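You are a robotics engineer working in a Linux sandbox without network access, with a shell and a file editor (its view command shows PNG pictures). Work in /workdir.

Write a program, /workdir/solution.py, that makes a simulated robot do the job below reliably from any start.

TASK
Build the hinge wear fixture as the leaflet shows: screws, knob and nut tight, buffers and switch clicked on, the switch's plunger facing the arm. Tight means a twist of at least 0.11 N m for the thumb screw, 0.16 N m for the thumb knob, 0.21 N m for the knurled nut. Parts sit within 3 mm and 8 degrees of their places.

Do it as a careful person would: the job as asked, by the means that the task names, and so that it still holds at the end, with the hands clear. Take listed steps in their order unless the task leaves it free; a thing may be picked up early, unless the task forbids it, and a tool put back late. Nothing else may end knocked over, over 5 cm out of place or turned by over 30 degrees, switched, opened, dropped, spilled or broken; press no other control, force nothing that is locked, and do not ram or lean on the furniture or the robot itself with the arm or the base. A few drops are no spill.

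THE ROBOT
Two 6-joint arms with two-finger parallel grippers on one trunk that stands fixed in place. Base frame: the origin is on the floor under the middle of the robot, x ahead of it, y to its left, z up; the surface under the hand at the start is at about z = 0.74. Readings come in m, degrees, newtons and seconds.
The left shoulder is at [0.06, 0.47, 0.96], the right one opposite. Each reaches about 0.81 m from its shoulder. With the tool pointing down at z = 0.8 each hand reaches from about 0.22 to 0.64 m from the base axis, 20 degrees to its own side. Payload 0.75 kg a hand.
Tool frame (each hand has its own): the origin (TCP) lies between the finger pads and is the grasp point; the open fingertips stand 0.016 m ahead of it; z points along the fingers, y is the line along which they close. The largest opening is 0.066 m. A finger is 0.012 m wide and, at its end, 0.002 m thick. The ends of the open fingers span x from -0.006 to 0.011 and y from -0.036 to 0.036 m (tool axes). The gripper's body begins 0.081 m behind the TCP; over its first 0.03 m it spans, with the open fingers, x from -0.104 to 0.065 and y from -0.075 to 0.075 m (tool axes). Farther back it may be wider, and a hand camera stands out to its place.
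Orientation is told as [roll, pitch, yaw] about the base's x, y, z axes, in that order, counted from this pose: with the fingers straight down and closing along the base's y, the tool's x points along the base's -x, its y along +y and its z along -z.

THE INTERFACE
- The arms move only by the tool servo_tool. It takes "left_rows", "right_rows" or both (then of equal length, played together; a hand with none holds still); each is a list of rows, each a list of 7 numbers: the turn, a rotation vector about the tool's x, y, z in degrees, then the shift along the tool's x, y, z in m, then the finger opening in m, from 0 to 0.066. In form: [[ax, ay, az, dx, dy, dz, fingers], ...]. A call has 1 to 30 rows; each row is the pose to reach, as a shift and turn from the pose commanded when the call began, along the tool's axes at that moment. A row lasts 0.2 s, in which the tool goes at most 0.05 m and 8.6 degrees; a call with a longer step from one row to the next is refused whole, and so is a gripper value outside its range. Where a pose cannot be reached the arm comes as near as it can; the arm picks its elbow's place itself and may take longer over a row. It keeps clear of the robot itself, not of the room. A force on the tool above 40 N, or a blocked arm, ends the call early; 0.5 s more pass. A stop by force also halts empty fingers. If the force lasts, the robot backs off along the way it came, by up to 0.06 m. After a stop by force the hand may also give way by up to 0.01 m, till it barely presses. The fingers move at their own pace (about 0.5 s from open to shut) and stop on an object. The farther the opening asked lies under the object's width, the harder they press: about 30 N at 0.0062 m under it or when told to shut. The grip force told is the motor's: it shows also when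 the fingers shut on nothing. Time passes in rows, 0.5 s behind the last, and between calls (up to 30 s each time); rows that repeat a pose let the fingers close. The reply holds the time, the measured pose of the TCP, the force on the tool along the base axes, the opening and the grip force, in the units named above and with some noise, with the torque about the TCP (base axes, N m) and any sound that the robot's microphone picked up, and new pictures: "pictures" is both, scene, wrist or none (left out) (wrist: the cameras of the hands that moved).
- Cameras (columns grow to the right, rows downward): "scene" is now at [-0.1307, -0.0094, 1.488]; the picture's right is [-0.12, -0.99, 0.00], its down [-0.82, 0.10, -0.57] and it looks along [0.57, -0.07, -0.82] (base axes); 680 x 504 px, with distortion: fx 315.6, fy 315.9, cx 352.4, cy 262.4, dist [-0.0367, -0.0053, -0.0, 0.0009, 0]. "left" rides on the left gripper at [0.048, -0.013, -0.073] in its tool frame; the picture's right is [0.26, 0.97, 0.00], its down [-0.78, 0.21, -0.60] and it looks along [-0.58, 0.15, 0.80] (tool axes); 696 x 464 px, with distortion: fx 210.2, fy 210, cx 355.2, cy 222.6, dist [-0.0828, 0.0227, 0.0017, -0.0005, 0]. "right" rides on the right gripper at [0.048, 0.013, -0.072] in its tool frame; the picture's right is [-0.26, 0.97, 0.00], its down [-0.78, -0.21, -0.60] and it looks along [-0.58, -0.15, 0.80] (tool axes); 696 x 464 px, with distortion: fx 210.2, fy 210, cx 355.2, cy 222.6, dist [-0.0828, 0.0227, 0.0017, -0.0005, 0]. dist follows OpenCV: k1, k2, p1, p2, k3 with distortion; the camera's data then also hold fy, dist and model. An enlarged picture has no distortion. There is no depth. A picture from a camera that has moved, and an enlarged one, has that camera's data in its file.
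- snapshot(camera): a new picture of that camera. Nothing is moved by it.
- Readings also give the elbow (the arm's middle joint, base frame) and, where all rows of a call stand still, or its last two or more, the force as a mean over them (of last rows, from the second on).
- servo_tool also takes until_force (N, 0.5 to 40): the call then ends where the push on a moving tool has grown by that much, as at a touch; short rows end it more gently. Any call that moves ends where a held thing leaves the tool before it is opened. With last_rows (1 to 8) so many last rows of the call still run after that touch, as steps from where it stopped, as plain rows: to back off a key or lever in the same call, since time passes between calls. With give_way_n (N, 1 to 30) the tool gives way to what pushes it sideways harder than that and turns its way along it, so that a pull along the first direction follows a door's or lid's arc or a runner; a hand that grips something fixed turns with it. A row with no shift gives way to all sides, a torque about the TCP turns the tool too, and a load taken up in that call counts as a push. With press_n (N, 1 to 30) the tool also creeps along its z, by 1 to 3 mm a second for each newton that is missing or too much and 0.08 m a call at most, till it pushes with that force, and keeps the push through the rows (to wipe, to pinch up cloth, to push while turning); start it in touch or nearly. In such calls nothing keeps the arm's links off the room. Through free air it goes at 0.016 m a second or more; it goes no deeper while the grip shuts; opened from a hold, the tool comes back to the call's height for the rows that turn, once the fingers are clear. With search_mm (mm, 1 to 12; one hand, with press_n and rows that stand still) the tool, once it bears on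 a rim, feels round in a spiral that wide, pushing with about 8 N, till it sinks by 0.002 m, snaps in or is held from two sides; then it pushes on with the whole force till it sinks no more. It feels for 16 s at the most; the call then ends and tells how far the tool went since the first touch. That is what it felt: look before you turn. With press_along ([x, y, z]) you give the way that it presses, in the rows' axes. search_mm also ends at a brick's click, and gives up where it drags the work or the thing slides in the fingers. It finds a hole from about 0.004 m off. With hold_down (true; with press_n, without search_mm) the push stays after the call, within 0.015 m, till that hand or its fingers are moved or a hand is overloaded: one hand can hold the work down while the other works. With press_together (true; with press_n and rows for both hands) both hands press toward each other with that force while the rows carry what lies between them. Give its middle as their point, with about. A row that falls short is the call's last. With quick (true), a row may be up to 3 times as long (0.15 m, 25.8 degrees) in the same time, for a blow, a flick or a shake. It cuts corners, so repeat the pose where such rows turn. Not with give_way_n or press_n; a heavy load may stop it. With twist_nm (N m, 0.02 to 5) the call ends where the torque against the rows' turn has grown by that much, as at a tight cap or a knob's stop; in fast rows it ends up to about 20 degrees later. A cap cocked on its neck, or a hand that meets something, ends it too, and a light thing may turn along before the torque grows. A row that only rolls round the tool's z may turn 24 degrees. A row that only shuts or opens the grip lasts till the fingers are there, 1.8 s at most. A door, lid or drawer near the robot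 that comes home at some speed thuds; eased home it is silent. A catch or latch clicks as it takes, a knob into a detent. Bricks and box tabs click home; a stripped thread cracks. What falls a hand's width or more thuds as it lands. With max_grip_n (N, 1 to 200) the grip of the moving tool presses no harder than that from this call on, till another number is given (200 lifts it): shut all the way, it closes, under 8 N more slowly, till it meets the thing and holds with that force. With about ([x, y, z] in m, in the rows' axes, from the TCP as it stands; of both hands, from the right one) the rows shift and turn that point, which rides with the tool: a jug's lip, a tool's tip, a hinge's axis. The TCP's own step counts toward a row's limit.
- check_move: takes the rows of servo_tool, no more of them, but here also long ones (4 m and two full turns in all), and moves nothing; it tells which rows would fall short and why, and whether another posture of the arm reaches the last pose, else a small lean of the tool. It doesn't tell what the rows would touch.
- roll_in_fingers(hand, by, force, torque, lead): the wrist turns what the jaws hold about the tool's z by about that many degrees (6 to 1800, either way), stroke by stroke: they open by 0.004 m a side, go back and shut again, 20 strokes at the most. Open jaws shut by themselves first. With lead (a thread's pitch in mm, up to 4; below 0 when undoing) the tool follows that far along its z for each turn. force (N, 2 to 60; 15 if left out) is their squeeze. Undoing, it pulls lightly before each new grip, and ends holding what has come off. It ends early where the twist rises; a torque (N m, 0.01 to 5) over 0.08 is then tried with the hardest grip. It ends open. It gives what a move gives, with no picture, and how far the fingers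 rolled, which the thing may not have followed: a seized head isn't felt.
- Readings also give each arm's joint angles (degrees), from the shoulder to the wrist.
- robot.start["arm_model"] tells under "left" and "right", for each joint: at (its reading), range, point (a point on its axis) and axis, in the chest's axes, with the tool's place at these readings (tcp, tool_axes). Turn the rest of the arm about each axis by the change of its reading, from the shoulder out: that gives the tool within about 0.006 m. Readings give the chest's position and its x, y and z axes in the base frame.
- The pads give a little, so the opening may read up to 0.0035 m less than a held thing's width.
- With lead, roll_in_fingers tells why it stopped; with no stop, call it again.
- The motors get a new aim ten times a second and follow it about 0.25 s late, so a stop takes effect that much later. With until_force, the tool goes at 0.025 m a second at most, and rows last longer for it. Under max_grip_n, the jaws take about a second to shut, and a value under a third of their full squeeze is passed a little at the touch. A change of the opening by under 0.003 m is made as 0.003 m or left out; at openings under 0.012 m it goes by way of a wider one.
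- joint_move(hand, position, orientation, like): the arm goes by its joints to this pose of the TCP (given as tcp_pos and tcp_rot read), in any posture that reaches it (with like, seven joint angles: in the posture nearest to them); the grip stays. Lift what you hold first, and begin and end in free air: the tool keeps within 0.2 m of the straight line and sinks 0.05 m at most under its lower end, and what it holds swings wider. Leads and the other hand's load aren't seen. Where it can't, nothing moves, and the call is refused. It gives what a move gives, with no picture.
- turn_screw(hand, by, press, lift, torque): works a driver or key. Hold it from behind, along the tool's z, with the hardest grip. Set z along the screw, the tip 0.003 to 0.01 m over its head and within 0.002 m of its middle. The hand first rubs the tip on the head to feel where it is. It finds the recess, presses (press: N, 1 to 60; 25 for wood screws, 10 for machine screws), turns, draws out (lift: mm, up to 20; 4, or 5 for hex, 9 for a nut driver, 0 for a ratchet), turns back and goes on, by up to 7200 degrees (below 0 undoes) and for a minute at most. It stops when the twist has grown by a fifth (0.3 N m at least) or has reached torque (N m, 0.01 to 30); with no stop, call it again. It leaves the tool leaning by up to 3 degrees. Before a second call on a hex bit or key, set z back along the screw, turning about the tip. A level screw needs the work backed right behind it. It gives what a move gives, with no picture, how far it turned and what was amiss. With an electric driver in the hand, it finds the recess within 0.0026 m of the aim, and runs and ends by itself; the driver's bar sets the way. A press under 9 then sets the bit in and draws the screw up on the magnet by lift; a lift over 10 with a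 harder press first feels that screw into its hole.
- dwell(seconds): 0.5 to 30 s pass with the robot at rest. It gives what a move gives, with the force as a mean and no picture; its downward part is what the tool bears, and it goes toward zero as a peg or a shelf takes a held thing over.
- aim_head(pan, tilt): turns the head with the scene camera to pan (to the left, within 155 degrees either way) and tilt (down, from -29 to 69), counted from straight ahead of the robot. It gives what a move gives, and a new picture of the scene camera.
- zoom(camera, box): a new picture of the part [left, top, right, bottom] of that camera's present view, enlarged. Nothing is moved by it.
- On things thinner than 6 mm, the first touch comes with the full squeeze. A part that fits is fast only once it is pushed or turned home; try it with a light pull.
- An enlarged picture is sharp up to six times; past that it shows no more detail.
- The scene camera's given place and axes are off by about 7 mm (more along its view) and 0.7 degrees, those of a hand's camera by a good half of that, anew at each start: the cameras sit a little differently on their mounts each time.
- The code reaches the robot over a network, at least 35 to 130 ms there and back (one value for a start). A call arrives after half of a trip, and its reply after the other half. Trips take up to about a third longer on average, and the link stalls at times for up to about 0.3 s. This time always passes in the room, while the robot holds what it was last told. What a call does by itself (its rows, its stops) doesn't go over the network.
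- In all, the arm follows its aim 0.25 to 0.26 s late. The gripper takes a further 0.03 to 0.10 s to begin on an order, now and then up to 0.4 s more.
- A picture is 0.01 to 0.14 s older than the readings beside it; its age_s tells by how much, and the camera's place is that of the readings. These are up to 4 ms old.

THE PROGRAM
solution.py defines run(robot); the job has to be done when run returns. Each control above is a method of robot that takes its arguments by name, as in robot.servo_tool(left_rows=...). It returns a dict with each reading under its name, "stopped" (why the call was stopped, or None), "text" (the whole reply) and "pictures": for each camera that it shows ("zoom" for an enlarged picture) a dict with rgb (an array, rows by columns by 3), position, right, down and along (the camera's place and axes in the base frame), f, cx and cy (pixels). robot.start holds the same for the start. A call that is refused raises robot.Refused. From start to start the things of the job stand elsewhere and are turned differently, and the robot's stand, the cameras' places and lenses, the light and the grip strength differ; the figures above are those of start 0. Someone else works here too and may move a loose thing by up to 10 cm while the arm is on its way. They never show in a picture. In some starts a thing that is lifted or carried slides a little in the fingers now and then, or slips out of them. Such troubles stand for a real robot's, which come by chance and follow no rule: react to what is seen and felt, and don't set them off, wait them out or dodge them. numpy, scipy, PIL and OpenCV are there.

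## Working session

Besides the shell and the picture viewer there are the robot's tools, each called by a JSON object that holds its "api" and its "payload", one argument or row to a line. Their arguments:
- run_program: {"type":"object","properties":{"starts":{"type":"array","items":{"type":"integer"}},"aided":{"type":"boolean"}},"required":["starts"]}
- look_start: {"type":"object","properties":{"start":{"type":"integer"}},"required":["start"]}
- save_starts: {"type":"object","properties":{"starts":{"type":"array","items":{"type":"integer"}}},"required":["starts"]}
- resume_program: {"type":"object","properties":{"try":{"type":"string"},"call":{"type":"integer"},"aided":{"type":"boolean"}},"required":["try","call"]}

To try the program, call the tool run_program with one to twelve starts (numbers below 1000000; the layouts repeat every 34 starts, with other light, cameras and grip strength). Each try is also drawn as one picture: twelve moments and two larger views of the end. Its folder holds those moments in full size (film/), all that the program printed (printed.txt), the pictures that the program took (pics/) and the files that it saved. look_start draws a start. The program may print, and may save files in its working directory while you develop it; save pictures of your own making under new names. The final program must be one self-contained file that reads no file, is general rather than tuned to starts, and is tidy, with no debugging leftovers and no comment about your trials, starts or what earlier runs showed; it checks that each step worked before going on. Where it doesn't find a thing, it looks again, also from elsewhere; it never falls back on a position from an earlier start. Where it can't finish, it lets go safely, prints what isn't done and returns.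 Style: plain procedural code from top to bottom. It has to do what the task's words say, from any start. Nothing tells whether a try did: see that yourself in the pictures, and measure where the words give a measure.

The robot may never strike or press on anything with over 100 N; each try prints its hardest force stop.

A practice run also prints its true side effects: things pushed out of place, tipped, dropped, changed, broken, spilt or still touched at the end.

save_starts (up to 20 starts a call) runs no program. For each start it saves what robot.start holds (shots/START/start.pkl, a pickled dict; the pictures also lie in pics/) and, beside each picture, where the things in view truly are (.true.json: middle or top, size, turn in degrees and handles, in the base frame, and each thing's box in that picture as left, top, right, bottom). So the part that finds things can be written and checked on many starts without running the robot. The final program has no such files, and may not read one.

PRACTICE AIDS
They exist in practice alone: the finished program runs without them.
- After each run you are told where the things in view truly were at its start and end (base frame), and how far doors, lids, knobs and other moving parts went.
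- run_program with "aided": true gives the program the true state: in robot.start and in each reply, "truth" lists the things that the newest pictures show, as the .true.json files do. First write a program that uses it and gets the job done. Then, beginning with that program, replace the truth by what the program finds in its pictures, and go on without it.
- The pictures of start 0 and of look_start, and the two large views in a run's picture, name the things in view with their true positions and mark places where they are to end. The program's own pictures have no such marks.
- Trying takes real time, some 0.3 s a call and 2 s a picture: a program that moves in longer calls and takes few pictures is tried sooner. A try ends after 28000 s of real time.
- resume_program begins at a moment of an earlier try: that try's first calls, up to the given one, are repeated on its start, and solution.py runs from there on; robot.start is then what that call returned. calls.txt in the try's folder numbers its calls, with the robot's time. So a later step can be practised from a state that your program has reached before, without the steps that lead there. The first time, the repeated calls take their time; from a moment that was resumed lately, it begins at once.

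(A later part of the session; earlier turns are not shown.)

```bash
cd /workdir; ls; ls -la dev; wc -l dev/*.py
```

```text
dev
mont.py
pics
runs
shots
solution.py
start0
total 164
drwxr-xr-x 2 agent agent  4096 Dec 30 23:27 .
drwxr-xr-x 7 agent agent  4096 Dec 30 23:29 ..
-rw-r--r-- 1 agent agent  1530 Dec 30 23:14 ba.py
-rw-r--r-- 1 agent agent 94042 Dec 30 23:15 cal0.pkl
-rw-r--r-- 1 agent agent  1406 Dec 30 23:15 e1.py
-rw-r--r-- 1 agent agent   796 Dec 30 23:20 e2.py
-rw-r--r-- 1 agent agent  1731 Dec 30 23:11 g1.py
-rw-r--r-- 1 agent agent  2036 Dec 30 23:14 g2.py
-rw-r--r-- 1 agent agent  1318 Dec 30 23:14 g3.py
-rw-r--r-- 1 agent agent  2080 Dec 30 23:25 g4.py
-rw-r--r-- 1 agent agent  2230 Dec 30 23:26 g5.py
-rw-r--r-- 1 agent agent  1224 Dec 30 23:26 g6.py
-rw-r--r-- 1 agent agent  3516 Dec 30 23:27 g7.py
-rw-r--r-- 1 agent agent  2175 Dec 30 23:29 kin.py
-rw-r--r-- 1 agent agent   995 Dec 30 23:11 util.py
-rw-r--r-- 1 agent agent  6257 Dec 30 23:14 vis0.py
-rw-r--r-- 1 agent agent  2188 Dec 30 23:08 x0.py
-rw-r--r-- 1 agent agent   520 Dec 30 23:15 xk.py
   28 dev/ba.py
   25 dev/e1.py
   15 dev/e2.py
   23 dev/g1.py
   33 dev/g2.py
   27 dev/g3.py
   33 dev/g4.py
   33 dev/g5.py
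   15 dev/g6.py
   46 dev/g7.py
   43 dev/kin.py
   20 dev/util.py
  133 dev/vis0.py
   40 dev/x0.py
    9 dev/xk.py
  523 total
```

```bash
cd /workdir; cat dev/kin.py; cat dev/x0.py; cat dev/xk.py
```

```text
from vis0 import *
SH={'left':np.array([0.06,0.47,0.96]),'right':np.array([0.06,-0.47,0.96])}
def qof(r,h):
    a=np.array(r[h+'_joint angles'])[[0,1,3,4,5,6]]
    return a*([-1,1,1,-1,1,-1] if h=='left' else 1)
def fk(h,q,full=False):
    R=turn('z',q[0]); A=[np.array([0,0,1.]),R[:,1],R[:,1]]; P=[SH[h],SH[h]]
    R=R@turn('y',q[1]); p=SH[h]+R@[0.06,0,0.3]; P.append(p)
    R=R@turn('y',q[2]); p=p+R@[0,0,0.3]; A.append(R[:,2]); P+=[p,p,p]
    R=R@turn('z',q[3]); A.append(R[:,1]); R=R@turn('y',q[4]); A.append(R[:,2]); R=R@turn('z',q[5])
    T=pose(R,p+R@[0,0,0.1994])
    return (T,np.array(A),np.array(P)) if full else T
R0=np.diag([-1.,1,-1])
def tcp(r,h): return pose(Rot.from_euler('xyz',r[h+'_tcp_rot'],degrees=True).as_matrix()@R0,r[h+'_tcp_pos'])
def dif(A,B):
    E=inv(A)@B
    return np.r_[Rot.from_matrix(E[:3,:3]).as_rotvec(degrees=True),E[:3,3]*1000]
def grav(h,q):
    T,A,P=fk(h,q,True)
    ms=[(0.8,(P[1]+P[2])/2,1),(0.8,(P[2]+P[3])/2,2),(0.9,P[3]+T[:3,:3]@[0,0,0.08],5)]
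    return np.array([sum(np.cross(c-P[j],[0,0,-9.8*m])@A[j] for m,c,k in ms if k>=j) for j in range(6)])
def qfine(r,h):
    q=qof(r,h); q0=q.copy(); Tm=tcp(r,h)
    for _ in range(2):
        T,A,P=fk(h,q,True)
        J=np.radians(np.cross(A,T[:3,3]-P)).T*1000
        Je=np.radians(np.cross(A,P[2]-P)).T*1000; Je[:,2:]=0
        M=np.vstack([J/0.1,Je/0.1,A.T/0.04,np.eye(6)/0.04])
        b=np.r_[(Tm[:3,3]-T[:3,3])*1e4,(np.array(r[h+'_elbow'])-P[2])*1e4,Rot.from_matrix(Tm[:3,:3]@T[:3,:3].T).as_rotvec(degrees=True)/0.04,(q0-q)/0.04]
        q=q+np.linalg.lstsq(M,b,rcond=None)[0]
    return q
def torques(r,h):
    T,A,P=fk(h,qof(r,h),True)
    return np.cross(A,T[:3,3]-P)@r[h+'_force']+A@r[h+'_wrist_torque']
def ik(h,T):
    W=T[:3,3]-0.1994*T[:3,2]-SH[h]
    q1=np.degrees(np.arctan2(W[1],W[0])); r=np.hypot(W[0],W[1]); d=np.hypot(r,W[2]); L1=np.hypot(.3,.06)
    c=(d*d-L1*L1-.09)/(.6*L1)
    if c>0.995: return None
    e=np.arccos(c); a=np.arctan2(r,W[2])-np.arctan2(.3*np.sin(e),L1+.3*np.cos(e))
    q2=np.degrees(a)-11.31; q3=np.degrees(e)+11.31
    w=Rot.from_matrix((turn('z',q1)@turn('y',q2+q3)).T@T[:3,:3]).as_euler('ZYZ',degrees=True)
    return np.r_[q1,q2,q3,w]
import numpy as np, pickle, time
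from scipy.spatial.transform import Rotation as Rot
R0=np.diag([-1.,1,-1])
def rpy2R(r): return Rot.from_euler('xyz',r,degrees=True).as_matrix()@R0
def R2rpy(R): return Rot.from_matrix(R@R0).as_euler('xyz',degrees=True)
LOG=[]
CMD={}
def call(robot,name,**k):
    t=time.time()
    r=getattr(robot,name)(**k)
    LOG.append((name,k,{a:b for a,b in r.items() if a!='pictures'},{c:{a:b for a,b in p.items() if a!='rgb'} for c,p in r.get('pictures',{}).items()},time.time()-t))
    return r
def jm(robot,h,p,R,**k):
    r=call(robot,'joint_move',hand=h,position=[float(x) for x in p],orientation=[float(x) for x in R2rpy(R)],**k)
    CMD[h]=(np.array(p,float),R); return r
def go(robot,h,p,R=None,g=0.066,v=0.02,w=6,hold=0,**k):
    p0,Rc=CMD[h]
    if R is None: R=Rc
    d=Rc.T@(np.array(p)-p0); rv=Rot.from_matrix(Rc.T@R).as_rotvec(degrees=True)
    n=int(min(30-hold,max(1,np.ceil(np.linalg.norm(d)/v),np.ceil(np.linalg.norm(rv)/w))))
    rows=[[float(x) for x in (*(rv*s),*(d*s),g)] for s in list(np.arange(1,n+1)/n)+[1]*hold]
    r=call(robot,'servo_tool',**{h+'_rows':rows},**k)
    CMD[h]=(np.array(p,float),R); return r
def proj(p,P):
    d=np.array(P)-p['position']; z=d@p['along']
    return p['cx']+p['f']*(d@p['right'])/z, p['cy']+p['f']*(d@p['down'])/z
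def done():
    pickle.dump(LOG,open('log.pkl','wb'))
def tool(h,p,tilt=0,spin=0):
    S=np.array([0.06,0.47 if h=='left' else -0.47])
    az=np.degrees(np.arctan2(p[1]-S[1],p[0]-S[0]))
    return Rot.from_euler('z',az,degrees=True).as_matrix()@Rot.from_euler('y',180-tilt,degrees=True).as_matrix()@Rot.from_euler('z',spin,degrees=True).as_matrix()
CAM={'left':([0.048,-0.013,-0.073],[0.26,0.97,0],[-0.78,0.21,-0.6],[-0.58,0.15,0.8]),'right':([0.048,0.013,-0.072],[-0.26,0.97,0],[-0.78,-0.21,-0.6],[-0.58,-0.15,0.8])}
def wzoom(robot,h,r,P,half):
    R=rpy2R(r[h+'_tcp_rot']); t=np.array(r[h+'_tcp_pos'])
    c,a,b,d=[np.array(x) for x in CAM[h]]
    q=R.T@(np.array(P)-t)-c
    u,v=355+210*(q@a)/(q@d),222+210*(q@b)/(q@d)
    u=np.clip(u,half,696-half); v=np.clip(v,half*2/3,464-half*2/3)
    return call(robot,'zoom',camera=h,box=[float(x) for x in (u-half,v-half*2/3,u+half,v+half*2/3)])
def qgo(robot,h,q,n=1,hold=0,g=0.066,**k):
    q0=CMD[h+'q']; T0=fk(h,q0); rows=[]
    for s in list(np.arange(1,n+1)/n)+[1]*hold:
        d=dif(T0,fk(h,q0+(q-q0)*s)); rows.append([*d[:3].tolist(),*(d[3:]/1000).tolist(),g])
    CMD[h+'q']=q.copy()
    r=call(robot,'servo_tool',**{h+'_rows':rows},**k); LOG[-1][1]['q']=q.copy(); LOG[-1][1]['h']=h
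    return r
def qjm(robot,h,q):
    T=fk(h,q); r=jm(robot,h,T[:3,3],T[:3,:3]); CMD[h+'q']=np.array(q,float); LOG[-1][1]['q']=np.array(q,float); LOG[-1][1]['h']=h; return r
```

```bash
cd /workdir; cat dev/vis0.py; cat dev/g3.py; cat dev/util.py
```

```text
import numpy as np, cv2
from scipy.spatial import ConvexHull
from scipy.spatial.transform import Rotation as Rot
def pose(R=np.eye(3),p=(0,0,0)):
    T=np.eye(4); T[:3,:3]=R; T[:3,3]=p; return T
def inv(T): return pose(T[:3,:3].T,-T[:3,:3].T@T[:3,3])
def apply(T,X): return np.asarray(X)@T[:3,:3].T+T[:3,3]
def turn(axis,deg): return Rot.from_euler(axis,deg,degrees=True).as_matrix()
def piece(v,flat=False):
    v=np.asarray(v,float)/1000
    h=ConvexHull(v)
    E=[]
    for f,(s,nb) in enumerate(zip(h.simplices,h.neighbors)):
        for k in range(3):
            if nb[k]>f and h.equations[f,:3]@h.equations[nb[k],:3]<1-1e-9:
                E.append((s[(k+1)%3],s[(k+2)%3],f,nb[k]))
    return dict(v=v,eq=h.equations,planes=np.unique(h.equations.round(7),axis=0),edges=np.array(E),mid=v.mean(0))
def boxv(x0,x1,y0,y1,z0,z1,c=0):
    if c==0: return [(x,y,z) for x in (x0,x1) for y in (y0,y1) for z in (z0,z1)]
    return boxv(x0,x1,y0+c,y1-c,z0+c,z1-c)+boxv(x0+c,x1-c,y0,y1,z0+c,z1-c)+boxv(x0+c,x1-c,y0+c,y1-c,z0,z1)
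def ring(r,z,x=0,y=0,n=32):
    a=np.arange(n)*2*np.pi/n
    return np.c_[x+r*np.cos(a),y+r*np.sin(a),np.full(n,z)]
def cylv(r,z0,z1,c=0,x=0,y=0):
    L=[(r,z0),(r,z1)] if c==0 else [(r-c,z0),(r,z0+c),(r,z1-c),(r-c,z1)]
    return np.vstack([ring(a,b,x,y) for a,b in L])
def mark(v,normal=(0,0,1)):
    v=np.asarray(v,float)/1000
    return dict(v=v,normal=np.array(normal,float),mid=v.mean(0))
def hidden(pieces,eye,X,margin=-0.0002):
    out=np.zeros(len(X),bool)
    for p in pieces:
        if 'planes' not in p: continue
        n,d=p['planes'][:,:3],p['planes'][:,3]-margin
        a=n@eye+d; b=X@n.T+d
        with np.errstate(divide='ignore',invalid='ignore'):
            s=a/(a-b)
        t0=np.where((a>0),np.where(b<0,s,2),0).max(1)
        t1=np.where((a<=0)&(b>0),s,1).min(1)
        out|=t0<t1
    return out
def outline(model,eye,step):
    out=[]
    for k,p in enumerate(model):
        if 'edges' in p:
            front=p['eq'][:,:3]@eye+p['eq'][:,3]>0
            e=p['edges']; e=e[front[e[:,2]]!=front[e[:,3]]]
            ia,ib=e[:,0],e[:,1]
        elif (eye-p['mid'])@p['normal']>0.2*np.linalg.norm(eye-p['mid']):
            ia=np.arange(len(p['v'])); ib=np.roll(ia,-1)
        else: continue
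        a,b=p['v'][ia],p['v'][ib]
        m=np.cross(a-eye,b-eye); L=np.linalg.norm(m,axis=1)
        m=m/L[:,None]*np.sign(m@(eye-p['mid']))[:,None]
        L=L/np.linalg.norm(a-eye,axis=1)/np.linalg.norm(b-eye,axis=1)
        c=np.cumsum(L); s=np.arange(step/2,c[-1],step)
        i=np.searchsorted(c,s); fr=1-(c[i]-s)/L[i]
        out.append(np.c_[a[i]+(b[i]-a[i])*fr[:,None],m[i],np.full(len(i),k),ia[i],ib[i],fr])
    out=np.vstack(out)
    return out[~hidden(model,eye,out[:,:3])]
def view(p):
    R=np.stack([p['right'],p['down'],p['along']],1); u,_,vt=np.linalg.svd(R)
    g=cv2.GaussianBlur(p['rgb'].astype(np.float32),(0,0),0.8)
    lum=g.mean(2)
    feat=np.dstack([lum,1.0*(g[...,0]-g[...,2]),1.2*(g[...,1]-(g[...,0]+g[...,2])/2)])
    return dict(T=pose(u@vt,p['position']),f=p['f'],c=np.array([p['cx'],p['cy']]),rgb=p['rgb'],feat=feat)
def pix(v,Xc): return Xc[...,:2]/Xc[...,2:]*v['f']+v['c']
def twist(x):
    return pose(Rot.from_rotvec(x[:3]).as_matrix(),x[3:])
def profiles(v,uv,n,reach):
    s=np.arange(-reach-1,reach+2)
    t=np.c_[-n[:,1],n[:,0]]
    acc=0
    for k in (-2,0,2):
        q=(uv[:,None]+n[:,None]*s[None,:,None]+k*t[:,None]).astype(np.float32)
        acc=acc+cv2.remap(v['feat'],q[...,0],q[...,1],cv2.INTER_LINEAR,borderMode=cv2.BORDER_REPLICATE)/3
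    return acc
def measure(v,model,M,reach,blockers=(),step=5):
    """M: object in camera frame"""
    eye=inv(M)[:3,3]
    S=outline(model,eye,step/v['f'])
    Xc=apply(M,S[:,:3]); uv=pix(v,Xc); h,w=v['rgb'].shape[:2]
    ok=(Xc[:,2]>0.01)&(uv[:,0]>3)&(uv[:,0]<w-4)&(uv[:,1]>3)&(uv[:,1]<h-4)
    for mod,B,mg in blockers:
        Bi=inv(B); ok[ok]&=~hidden(mod,Bi[:3,3],apply(Bi,Xc[ok]),mg)
    S,uv=S[ok],uv[ok]
    n=(S[:,3:6]@M[:3,:3].T)[:,:2]; n/=np.linalg.norm(n,axis=1)[:,None]
    if len(S)==0: return S,uv,n,np.zeros((0,2*reach+1))
    P=profiles(v,uv,n,reach)
    G=np.linalg.norm(P[:,2:]-P[:,:-2],axis=2)/(P[:,:,0].mean(1)[:,None]+40)
    return S,uv,n,G
def peaks(G):
    r=G.shape[1]//2
    a,b,c=G[:,:-2],G[:,1:-1],G[:,2:]
    pk=(b>a)&(b>=c)&(b>0.04)
    off=np.arange(-r+1,r)+0.5*(a-c)/np.minimum(a-2*b+c,-1e-9)*pk
    return off,np.where(pk,b,0)
def fit(v,model,M,basis,reach=30,blockers=(),sched=(8,4,2,1.2,1)):
    """basis: k x 6 twists in camera frame, 1 sigma each"""
    x=np.zeros(len(basis)); M0=M
    def jac(S,n,M):
        Xc=apply(M,S[:,:3])
        d=np.cross(basis[None,:,:3],Xc[:,None])+basis[None,:,3:]
        g=np.c_[n,-(n*Xc[:,:2]).sum(1)/Xc[:,2]]*(v['f']/Xc[:,2:])
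        return np.einsum('nk,njk->nj',g,d)
    if reach:
        S,uv,n,G=measure(v,model,M,reach,blockers)
        G=np.minimum(G,0.25); G=cv2.GaussianBlur(cv2.dilate(G,np.ones((1,5))),(7,1),2)
        g=np.arange(-reach*0.7,reach*0.7+1,2); D=np.stack(np.meshgrid(g,g),-1).reshape(-1,2)
        idx=np.clip(np.rint(D@n.T).astype(int)+reach,0,2*reach)
        best=D[G[np.arange(len(n)),idx].sum(1).argmax()]
        J=jac(S,n,M); x=np.linalg.solve(J.T@J/100+np.eye(len(x)),J.T@(n@best)/100)
        M=twist(x@basis)@M
    for s in sched:
        S,uv,n,G=measure(v,model,M,int(3*s+2),blockers)
        off,st=peaks(G); J=jac(S,n,M); dx=np.zeros(len(x))
        for it in range(4):
            e=off-(J@dx)[:,None]
            w=np.minimum(st,0.3)*np.exp(-0.5*(e/s)**2)
            tot=w.sum(1); wt=tot/(tot+0.05); r=(w*off).sum(1)/(tot+1e-9)
            W=wt/(s*s*4)
            H=(J*W[:,None]).T@J+np.eye(len(x))
            dx=np.linalg.solve(H,(J*W[:,None]).T@r-x)
        x=x+dx; M=twist(dx@basis)@M
    return M,dict(S=S,uv=uv,n=n,r=r-J@dx,wt=wt,J=J,x=x,cov=np.linalg.inv(H),good=float((wt>0.5).mean()))
def free(c,sr,st):
    B=[np.r_[a*sr,np.cross(c,a*sr)] for a in np.eye(3)]+[np.r_[0,0,0,a*st] for a in np.eye(3)]
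    return np.array(B)
def draw(v,info,sc=1.5):
    im=cv2.resize(v['rgb'],None,fx=sc,fy=sc,interpolation=cv2.INTER_CUBIC)
    for u,w in zip(info['uv'],info['wt']):
        cv2.circle(im,tuple(int(a) for a in ((u+.5)*sc-.5)*16),12,(0,255,0) if w>0.5 else (255,0,0),-1,cv2.LINE_AA,4)
    return im
from g2 import *
from ba import refine
L=pickle.load(open('../runs/004_start0/log.pkl','rb'))
Z=[(L[i-1][2],l[1]['camera']) for i,l in enumerate(L) if l[0]=='zoom']
fs=sorted(glob.glob('../runs/004_start0/pics/*zoom.png'))
F=pose(turn('z',-90),(0.505,0,0.74))
mod=lambda P:model(P)[:-1]
m=mod(P)
V=[view(load(f)) for f in fs]; Ms=[];keep=[]
for i,v in enumerate(V):
    M2,info=fit(v,m,inv(v['T'])@F,free(np.array([0,0,0.08]),0.05,0.01),reach=60,sched=(16,12,8,4,2,1.2,1))
    Ms.append(M2)
    if info['good']>0.6: keep.append(i)
print(len(keep))
B=lambda M:free(np.array([0,0,0.08]),0.05,0.01)
P2,M2=refine([V[i] for i in keep],[Ms[i] for i in keep],[B]*len(keep),mod,P,[k for k in P if k!='rh'],rounds=(4,3,3,2,2,1.5,1.2,1,1,1))

m=mod(P2); out=[]
for i,v in enumerate(V):
    M,info=fit(v,m,inv(v['T'])@F,B(0),reach=60,sched=(16,12,8,4,2,1.2,1))
    r,h=Z[i]
    C=F@inv(M); E=inv(v['T'])@C
    out.append((h,r,v['T'],C,info['good'],info['cov']))
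    if 0: print(i,h[0],round(info['good'],2),r[h+'_joint angles'],np.degrees(Rot.from_matrix(E[:3,:3]).as_rotvec()).round(2),(E[:3,3]*1000).round(1))
pickle.dump(out,open('cal0.pkl','wb'))
ims=[draw(V[i],fit(V[i],m,Ms[i],B(0),reach=0,sched=(4,2,1))[1],1.4) for i in (4,15,22,23)]
Image.fromarray(np.vstack([np.hstack(ims[:2]),np.hstack(ims[2:])])).save('/tmp/m.png')
import numpy as np, json, cv2, pickle, glob, os
from PIL import Image
def load(f):
    f=f[:-4] if f.endswith('.png') else f
    d=json.load(open(f+'.json'))
    d={k:(np.array(v) if isinstance(v,list) else v) for k,v in d.items()}
    d['rgb']=np.array(Image.open(f+'.png').convert('RGB'))
    return d
def grid(f,out,box=None,sc=2.5,step=20):
    im=np.array(Image.open(f).convert('RGB'))
    if box is None: box=(0,0,im.shape[1],im.shape[0])
    x0,y0,x1,y1=box
    im=cv2.resize(im[y0:y1,x0:x1],None,fx=sc,fy=sc,interpolation=cv2.INTER_CUBIC)
    for x in range((x0+step-1)//step*step,x1,step):
        for y in range((y0+step-1)//step*step,y1,step):
            cv2.circle(im,(int((x-x0+.5)*sc),int((y-y0+.5)*sc)),1,(255,0,0),-1)
        if x%(2*step)==0: cv2.putText(im,str(x),(int((x-x0)*sc)-12,12),0,0.4,(255,0,0))
    for y in range((y0+step-1)//step*step,y1,step):
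        if y%(2*step)==0: cv2.putText(im,str(y),(0,int((y-y0)*sc)+4),0,0.4,(255,0,0))
    Image.fromarray(im).save(out)
```

```bash
cd /workdir; cat dev/g2.py; cat dev/g7.py; cat dev/g6.py; cat dev/e1.py; cat dev/ba.py; cat solution.py | tail -80; ls start0 start0/pics shots/0 shots/0/pics runs
```

```text
from util import *
from vis0 import *
import sys
P=dict(z0=2,t=16,c=1.5,bx0=-141,bx1=-53,bw=31,bh=42.5,bz=39.5,bi=0,hx=-123,hy=20,hr=3,sx0=-3,sx1=43,sy0=37.7,sy1=66.3,sh=55,si=0.3,rx0=73,rx1=97,rw=25,rh=69,rz=61,ri=19.5,px=128,py=50,ph=67,ps=55,pr=8,pr2=4)
def verts(g):
    g=type('G',(),g)
    V=[boxv(-155,155,-75,75,g.z0,g.t,g.c),
       boxv(g.bx0+g.bi,g.bx1-g.bi,-g.bw+g.bi,g.bw-g.bi,g.t,g.bz)+boxv(g.bx0,g.bx1,-g.bw,g.bw,g.bh-0.5,g.bh),
       boxv(g.sx0+g.si,g.sx1-g.si,g.sy0+g.si,g.sy1-g.si,g.t,g.t+20)+boxv(g.sx0,g.sx1,g.sy0,g.sy1,g.sh-0.5,g.sh),
       boxv(g.rx0,g.rx1,-g.rw+0.5,g.rw-0.5,g.t,g.rz),boxv(g.rx0,g.rx1,g.ri,g.rw,g.rz,g.rh),boxv(g.rx0,g.rx1,-g.rw,-g.ri,g.rz,g.rh)]
    for s in (1,-1):
        V+=[cylv(g.pr,g.t-1,g.ps,0.8,g.px,s*g.py),cylv(g.pr2,g.ps-1,g.ph,1,g.px,s*g.py)]
    return V,[ring(g.hr,g.bz,g.hx,s*g.hy) for s in (1,-1)]
def model(g):
    V,K=verts(g)
    m=[piece(v) for v in V]+[mark(k) for k in K]
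    m[1].pop('planes')
    m.append(dict(piece(boxv(g['bx0']+1,g['bx1']-1,-g['bw']+1,g['bw']-1,g['t'],g['bz']-.1)),edges=np.zeros((0,4),int)))
    return m
if __name__=='__main__':
    L=pickle.load(open('../runs/004_start0/log.pkl','rb'))
    Z=[(L[i-1][2],l[1]['camera']) for i,l in enumerate(L) if l[0]=='zoom']
    fs=sorted(glob.glob('../runs/004_start0/pics/*zoom.png'))
    F=pose(turn('z',-90),(0.505,0,0.74))
    m=model(P)[:-1]
    ims=[]
    for f,(r,h) in list(zip(fs,Z))[:12]:
        v=view(load(f)); M=inv(v['T'])@F
        M2,info=fit(v,m,M,free(np.array([0,0,0.08]),0.05,0.01),reach=60,sched=(16,12,8,4,2,1.2,1))
        E=inv(v['T'])@F@inv(M2)
        print(f[-12:],h,round(info['good'],2),np.degrees(Rot.from_matrix(E[:3,:3]).as_rotvec()).round(2),(E[:3,3]*1000).round(1))
        ims.append(cv2.resize(draw(v,info,1)[:460],None,fx=0.75,fy=0.75,interpolation=cv2.INTER_AREA))
    Image.fromarray(np.vstack([np.hstack(ims[i:i+4]) for i in (0,4,8)]) if ims[0].shape==ims[1].shape else np.vstack([np.hstack([m[:340,:510] for m in ims[i:i+4]]) for i in (0,4,8)])).save('/tmp/m.png')
from g4 import *
def lathe(g):
    return [piece(cylv(g['r'],0,g['h'],g['c'])),mark(ring(g['hr'],g['h']))]
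def bush(g):
    return [piece(cylv(g['r'],g['z'],g['h'],g['c'])),piece(cylv(g['r2'],0,g['z']+1,g['c'])),mark(ring(g['hr'],g['h']))]
def buffer(g):
    return [piece(np.vstack([ring(g['r'],0),ring(g['r'],g['z']),ring(g['r2'],g['h'])])),mark(ring(g['r2']-0.3,g['h']))]
def screw(g):
    return [piece(cylv(g['r'],g['z'],g['h'],g['c'])),piece(cylv(g['r2'],0,g['z']+1,0.8))]
def switch(g):
    p=cylv(g['pr'],0,g['pl']+1,0.8); p=np.c_[p[:,0],-g['w']+1-p[:,2],p[:,1]+g['pz']]
    return [piece(boxv(-g['l'],g['l'],-g['w'],g['w'],0,g['h'],g['c'])),piece(p)]
def arm(g):
    return [piece(boxv(-105,105,-g['w'],g['w'],0,g['t'],g['c'])),piece(cylv(g['pr'],g['t']-1,g['h'],1,g['px'])),mark(ring(g['hr'],g['t'],g['hx']))]
S={'thrust washer':(lathe,dict(r=13,h=4,c=.4,hr=4.5),'r'),'thrust bearing':(lathe,dict(r=14,h=14,c=.4,hr=4.5),'r'),'spacer sleeve':(lathe,dict(r=9,h=20,c=.4,hr=4.5),'r'),'top washer':(lathe,dict(r=11,h=4,c=.4,hr=4.5),'r'),
'black load disc':(lathe,dict(r=28,h=12,c=.4,hr=4.5),'r'),'silver load disc':(lathe,dict(r=23,h=12,c=.4,hr=4.5),'r'),'gold load disc':(lathe,dict(r=18,h=12,c=.4,hr=4.5),'r'),
'thumb knob':(lathe,dict(r=16,h=16,c=.4,hr=4.5),''),'knurled nut':(lathe,dict(r=14,h=16,c=.4,hr=4.5),''),'flanged bush':(bush,dict(r=12,h=19,c=.4,hr=4.5,z=11,r2=7),'r'),
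'buffer':(buffer,dict(r=11,h=22,z=19,r2=8),''),'thumb screw':(screw,dict(r=9.5,z=13,h=28,c=.4,r2=3),''),'count switch':(switch,dict(l=20,w=11,h=27,c=1,pr=4.5,pl=10,pz=19),'l'),'door arm':(arm,dict(w=17,t=10,c=.4,pr=4,h=65,px=85,hr=8,hx=-85),'')}
CAL={'left':([-0.16,0.17,-0.11,1.12,-1.79,-7.14],[-0.14,0.46,8.78,-0.83,2.21,2.82],[0.29,0,-0.17,-7.19,-0.21,2.59]),'right':([-0.09,-0.55,0.05,0.78,-1.06,8.02],[-0.07,0.31,-3.32,2.03,-1.16,4.12],[-0.13,0.7,-0.11,-3.38,-1.05,1.73])}
tw=lambda y:twist(np.r_[np.radians(y[:3]),np.array(y[3:])/1000])
def truecam(r,h,v):
    q=qfine(r,h); dq,xe,b=CAL[h]; X=inv(fk(h,q))@v['T']
    return pose(p=SH[h])@tw(b)@pose(p=-SH[h])@fk(h,q+dq)@tw(xe)@X
truth=[l[2]['truth'] for l in L if l[0]=='aim_head'][0]
ims=[]
for n,(fn,P,fix) in S.items():
    idx=[i for i,z in enumerate(Z) if z[2][0]==n]; V=[];Ms=[];Bs=[]
    for i in idx:
        v=view(load(fs[i])); C=truecam(Z[i][0],Z[i][1],v); c=Z[i][2][1]
        t=[t for t in truth if t['centre']==c]
        t=t[0] if t else dict(yaw=0,foot_top_z=[.74])
        T=pose(turn('z',t['yaw']),(c[0],c[1],t['foot_top_z'][0]))
        if n=='thumb screw': T=pose(turn('z',t['yaw']),(c[0],c[1],0.7495))@pose(turn('y',90))@pose(p=(0,0,-0.014))
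        if n=='count switch': T=T@pose(p=(0,0.005,0))
        M=inv(C)@T
        if n=='thumb screw':
            cands=[fit(v,fn(P),M@pose(p=(0,0,.014))@pose(turn('x',a))@pose(p=(0,0,-.014)),free(M[:3,3],0.02,0.002),reach=40) for a in range(0,360,15)]
            M,I=max(cands,key=lambda x:x[1]['good'])
        else: M,I=fit(v,fn(P),M,free(M[:3,3],0.003,0.001),reach=40)
        if n=='thumb screw': print(t['yaw'],(C@M)[:3,2])
        V.append(v);Ms.append(M); Bs.append(lambda M:free(M[:3,3],0.0005,0.0002))
    print(n,end=': ')
    P,Ms=refine(V,Ms,Bs,fn,P,[k for k in P if k not in (fix,'c')],rounds=(6,6,4,3,2,1.5,1.5),prior=1)
    v=V[2]; I=fit(v,fn(P),Ms[2],Bs[0](Ms[2]),reach=0,sched=(2,))[1]; ims.append(draw(v,I,1)[:456,120:560])
ims+=[ims[0]*0]
Image.fromarray(cv2.resize(np.vstack([np.hstack(ims[i:i+5]) for i in (0,5,10)]),None,fx=.75,fy=.75,interpolation=cv2.INTER_AREA)).save('/tmp/m.png')
from g4 import *
PF={'xa': -3.05, 'xb': 6.96, 'y0': 0, 'th': 1.65, 'xc': -17.08, 'xd': 15.37, 'w1': 14, 'w2': 19.95, 'y1': 3.91, 'zt': 16}
def undist(p):
    K=np.array([[p['f'],0,p['cx']],[0,p['fy'],p['cy']],[0,0,1]]); K2=np.array([[2*p['f'],0,348],[0,2*p['f'],232],[0,0,1]])
    m=cv2.initUndistortRectifyMap(K,np.array(p['dist'],float),None,K2,(696,464),cv2.CV_32FC1)
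    return dict(p,rgb=cv2.remap(p['rgb'],*m,cv2.INTER_CUBIC),f=2*p['f'],cx=348,cy=232)
m=fingers(PF,66); cut=[piece(boxv(-100,100,-100,100,-60,-12))]
for h in ('left','right'):
    o=[];Xs=[]
    for i in range(20):
        s=pickle.load(open(f'../shots/{i}/start.pkl','rb')); v=view(undist(s['pictures'][h])); X=inv(tcp(s,h))@v['T']
        M,I=fit(v,m,inv(X),free(np.zeros(3),0.007,0.003),reach=30)
        if I['good']>0.6: o.append(dif(np.eye(4),X@M)); Xs.append(dif(np.eye(4),X))
    o=np.array(o); print(h,len(o),np.median(o,0),o.std(0),np.mean(Xs,0),np.std(Xs,0))
print([ (round(pickle.load(open(f'../shots/{i}/start.pkl','rb'))['pictures']['left']['f']),pickle.load(open(f'../shots/{i}/start.pkl','rb'))['pictures']['left']['rgb'].shape[:2],round(pickle.load(open(f'../shots/{i}/start.pkl','rb'))['pictures']['scene']['f'])) for i in range(8)])
from kin import *
import pickle,sys
from scipy.optimize import least_squares
np.set_printoptions(precision=2,suppress=True,linewidth=200)
D=pickle.load(open('cal0.pkl','rb'))
for h in ('left','right'):
    d=[x for x in D if x[0]==h and x[4]>0.6]
    print(h,'fk vs tcp',np.mean([dif(fk(h,qof(x[1],h)),tcp(x[1],h)) for x in d],0),np.std([dif(fk(h,qof(x[1],h)),tcp(x[1],h)) for x in d],0))
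    X=inv(tcp(d[0][1],h))@d[0][2]; print(X[:3,3]*1000,np.std([dif(X,inv(tcp(x[1],h))@x[2]) for x in d],0))
    for name,mask in (('tool',[0]*6+[1]*6+[0]*9),('tool+q',[1]*12+[0]*9),('tool+q+g',[1]*15+[0]*6),('tool+q+base',[1]*12+[0]*3+[1]*6),('all',[1]*21)):
        mask=np.array(mask)
        def res(x):
            y=x*mask; o=[]
            for _,r,Cg,C,g,cov in d:
                q=qof(r,h); G=grav(h,q)
                q2=q+y[:6]+np.r_[0,y[12]*G[1],y[13]*G[2],0,y[14]*G[4],0]
                B=pose(p=SH[h])@twist(np.r_[np.radians(y[15:18]),y[18:21]/1000])@pose(p=-SH[h])
                Xe=twist(np.r_[np.radians(y[6:9]),y[9:12]/1000])
                Tp=B@fk(h,q2)@inv(fk(h,q))@Cg@inv(X)@Xe
                o.append(dif(Tp,C@inv(X))*[3,3,3,1,1,1])
            return np.r_[np.ravel(o),x*0.02]
        s=least_squares(res,np.zeros(21))
        e=s.fun[:-21].reshape(-1,6)/[3,3,3,1,1,1]
        print(name,'rms',np.sqrt((e**2).mean(0)),'q',s.x[:6],'tool',s.x[6:12],'g',s.x[12:15],'base',s.x[15:])
    print(e)
from vis0 import *
def refine(views,Ms,bases,model,P,keys,rounds=(3,2,1.5,1.2,1,1),blockers=None,prior=2.0,verbose=True):
    P=dict(P)
    for s in rounds:
        m=model(P); D=[]
        for k in keys:
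            m2=model(dict(P,**{k:P[k]+0.01})); D.append([(b['v']-a['v'])/0.01 for a,b in zip(m,m2)])
        H=np.eye(len(keys))/prior**2; g=np.zeros(len(keys)); rs=[]
        for i,v in enumerate(views):
            Ms[i],I=fit(v,m,Ms[i],bases[i](Ms[i]),reach=0,sched=(s*1.5,s),blockers=blockers[i] if blockers else ())
            S=I['S']; k,ia,ib=S[:,6:9].astype(int).T; fr=S[:,9:10]
            Xc=apply(Ms[i],S[:,:3]); n=I['n']
            gg=np.c_[n,-(n*Xc[:,:2]).sum(1)/Xc[:,2]]*(v['f']/Xc[:,2:])@Ms[i][:3,:3]
            A=np.zeros((len(S),len(keys)))
            for j in range(len(keys)):
                for kk in np.unique(k):
                    q=k==kk; d=D[j][kk]
                    A[q,j]=((d[ia[q]]*(1-fr[q])+d[ib[q]]*fr[q])*gg[q]).sum(1)
            W=I['wt']/(4*s*s); J=I['J']
            Hp=(J*W[:,None]).T@J+np.eye(J.shape[1]); C=(A*W[:,None]).T@J
            H+=(A*W[:,None]).T@A-C@np.linalg.solve(Hp,C.T)
            g+=(A*W[:,None]).T@I['r']-C@np.linalg.solve(Hp,(J*W[:,None]).T@I['r'])
            rs.append(I['r'][I['wt']>0.5])
        d=np.linalg.solve(H,g)
        for k,x in zip(keys,d): P[k]=round(float(P[k]+x),2)
    sd=np.sqrt(np.diag(np.linalg.inv(H)))
    if verbose: print('rms',np.concatenate(rs).std().round(3),' '.join(f'{k}={P[k]}({s:.2f})' for k,s in zip(keys,sd)))
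    return P,Ms
    return np.array(B)
def draw(v,info,sc=1.5):
    im=cv2.resize(v['rgb'],None,fx=sc,fy=sc,interpolation=cv2.INTER_CUBIC)
    for u,w in zip(info['uv'],info['wt']):
        cv2.circle(im,tuple(int(a) for a in ((u+.5)*sc-.5)*16),12,(0,255,0) if w>0.5 else (255,0,0),-1,cv2.LINE_AA,4)
    return im
SH={'left':np.array([0.06,0.47,0.96]),'right':np.array([0.06,-0.47,0.96])}
def qof(r,h):
    a=np.array(r[h+'_joint angles'])[[0,1,3,4,5,6]]
    return a*([-1,1,1,-1,1,-1] if h=='left' else 1)
def fk(h,q,full=False):
    R=turn('z',q[0]); A=[np.array([0,0,1.]),R[:,1],R[:,1]]; P=[SH[h],SH[h]]
    R=R@turn('y',q[1]); p=SH[h]+R@[0.06,0,0.3]; P.append(p)
    R=R@turn('y',q[2]); p=p+R@[0,0,0.3]; A.append(R[:,2]); P+=[p,p,p]
    R=R@turn('z',q[3]); A.append(R[:,1]); R=R@turn('y',q[4]); A.append(R[:,2]); R=R@turn('z',q[5])
    T=pose(R,p+R@[0,0,0.1994])
    return (T,np.array(A),np.array(P)) if full else T
R0=np.diag([-1.,1,-1])
def tcp(r,h): return pose(Rot.from_euler('xyz',r[h+'_tcp_rot'],degrees=True).as_matrix()@R0,r[h+'_tcp_pos'])
def dif(A,B):
    E=inv(A)@B
    return np.r_[Rot.from_matrix(E[:3,:3]).as_rotvec(degrees=True),E[:3,3]*1000]
def grav(h,q):
    T,A,P=fk(h,q,True)
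    ms=[(0.8,(P[1]+P[2])/2,1),(0.8,(P[2]+P[3])/2,2),(0.9,P[3]+T[:3,:3]@[0,0,0.08],5)]
    return np.array([sum(np.cross(c-P[j],[0,0,-9.8*m])@A[j] for m,c,k in ms if k>=j) for j in range(6)])
def qfine(r,h):
    q=qof(r,h); q0=q.copy(); Tm=tcp(r,h)
    for _ in range(2):
        T,A,P=fk(h,q,True)
        J=np.radians(np.cross(A,T[:3,3]-P)).T*1000
        Je=np.radians(np.cross(A,P[2]-P)).T*1000; Je[:,2:]=0
        M=np.vstack([J/0.1,Je/0.1,A.T/0.04,np.eye(6)/0.04])
        b=np.r_[(Tm[:3,3]-T[:3,3])*1e4,(np.array(r[h+'_elbow'])-P[2])*1e4,Rot.from_matrix(Tm[:3,:3]@T[:3,:3].T).as_rotvec(degrees=True)/0.04,(q0-q)/0.04]
        q=q+np.linalg.lstsq(M,b,rcond=None)[0]
    return q
def torques(r,h):
    T,A,P=fk(h,qof(r,h),True)
    return np.cross(A,T[:3,3]-P)@r[h+'_force']+A@r[h+'_wrist_torque']
def ik(h,T):
    W=T[:3,3]-0.1994*T[:3,2]-SH[h]
    q1=np.degrees(np.arctan2(W[1],W[0])); r=np.hypot(W[0],W[1]); d=np.hypot(r,W[2]); L1=np.hypot(.3,.06)
    c=(d*d-L1*L1-.09)/(.6*L1)
    if c>0.995: return None
    e=np.arccos(c); a=np.arctan2(r,W[2])-np.arctan2(.3*np.sin(e),L1+.3*np.cos(e))
    q2=np.degrees(a)-11.31; q3=np.degrees(e)+11.31
    w=Rot.from_matrix((turn('z',q1)@turn('y',q2+q3)).T@T[:3,:3]).as_euler('ZYZ',degrees=True)
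    return np.r_[q1,q2,q3,w]
def qgo(robot,h,q,n=1,hold=0,g=0.066,**k):
    q0=CMD[h+'q']; T0=fk(h,q0); rows=[]
    for s in list(np.arange(1,n+1)/n)+[1]*hold:
        d=dif(T0,fk(h,q0+(q-q0)*s)); rows.append([*d[:3].tolist(),*(d[3:]/1000).tolist(),g])
    CMD[h+'q']=q.copy()
    r=call(robot,'servo_tool',**{h+'_rows':rows},**k); LOG[-1][1]['q']=q.copy(); LOG[-1][1]['h']=h
    return r
def qjm(robot,h,q):
    T=fk(h,q); r=jm(robot,h,T[:3,3],T[:3,:3]); CMD[h+'q']=np.array(q,float); LOG[-1][1]['q']=np.array(q,float); LOG[-1][1]['h']=h; return r
def both(robot,P,g,n,**k):
    rows={}
    for h in P:
        p0,Rc=CMD[h]; d=Rc.T@P[h]
        rows[h+'_rows']=[[0,0,0,*(d*s).tolist(),g[h]] for s in np.arange(1,n+1)/n]; CMD[h]=(p0+P[h],Rc)
    r=call(robot,'servo_tool',**rows,**k)
    print([(r[h+'_tcp_pos'],r[h+'_force'],r[h+'_finger_gap'],r[h+'_finger_force']) for h in P],r['stopped']); return r
def run(robot):
    t=[t for t in robot.start['truth'] if t['name']=='hinge fixture'][0]
    F=pose(turn('z',t['yaw']),(*t['centre'][:2],0.74))
    a=apply(F,[-0.125,0.050,0.045]); b=apply(F,[0.128,-0.05,0.052])
    jm(robot,'left',a+[-0.03,0.02,0.1],tool('left',a,38)); jm(robot,'right',b+[-0.03,-0.02,0.1],tool('right',b,25))
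    go(robot,'left',a+[0,0,0.03],g=0); go(robot,'left',a,g=0,v=0.005,pictures='wrist')
    go(robot,'right',b+[0,0,0.04],g=0.05); go(robot,'right',b,g=0.05,v=0.005); go(robot,'right',b,g=0,hold=4,pictures='wrist')
    g={'left':0,'right':0}
    both(robot,{'left':np.array([-0.012,0,0])},g,3)
    for i in range(9):
        r=both(robot,{h:np.array([-0.011,0,0]) for h in g},g,4)
        if r['stopped']: break
    call(robot,'zoom',camera='scene',box=[240,120,460,285])
    both(robot,{h:np.array([0.02,0,0]) for h in g},{'left':0,'right':0.05},4)
    both(robot,{h:np.array([0,0,0.1]) for h in g},{'left':0,'right':0.05},6)
    done()
runs:
002_start0
003_start0
004_start0
005_start0
005_start1
006_start0
007_start13

shots/0:
pics
start.pkl

shots/0/pics:
000_left.json
000_left.png
000_left.true.json
000_right.json
000_right.png
000_right.true.json
000_scene.json
000_scene.png
000_scene.true.json

start0:
pics

start0/pics:
000_left.json
000_left.png
000_right.json
000_right.png
000_scene.json
000_scene.png
```

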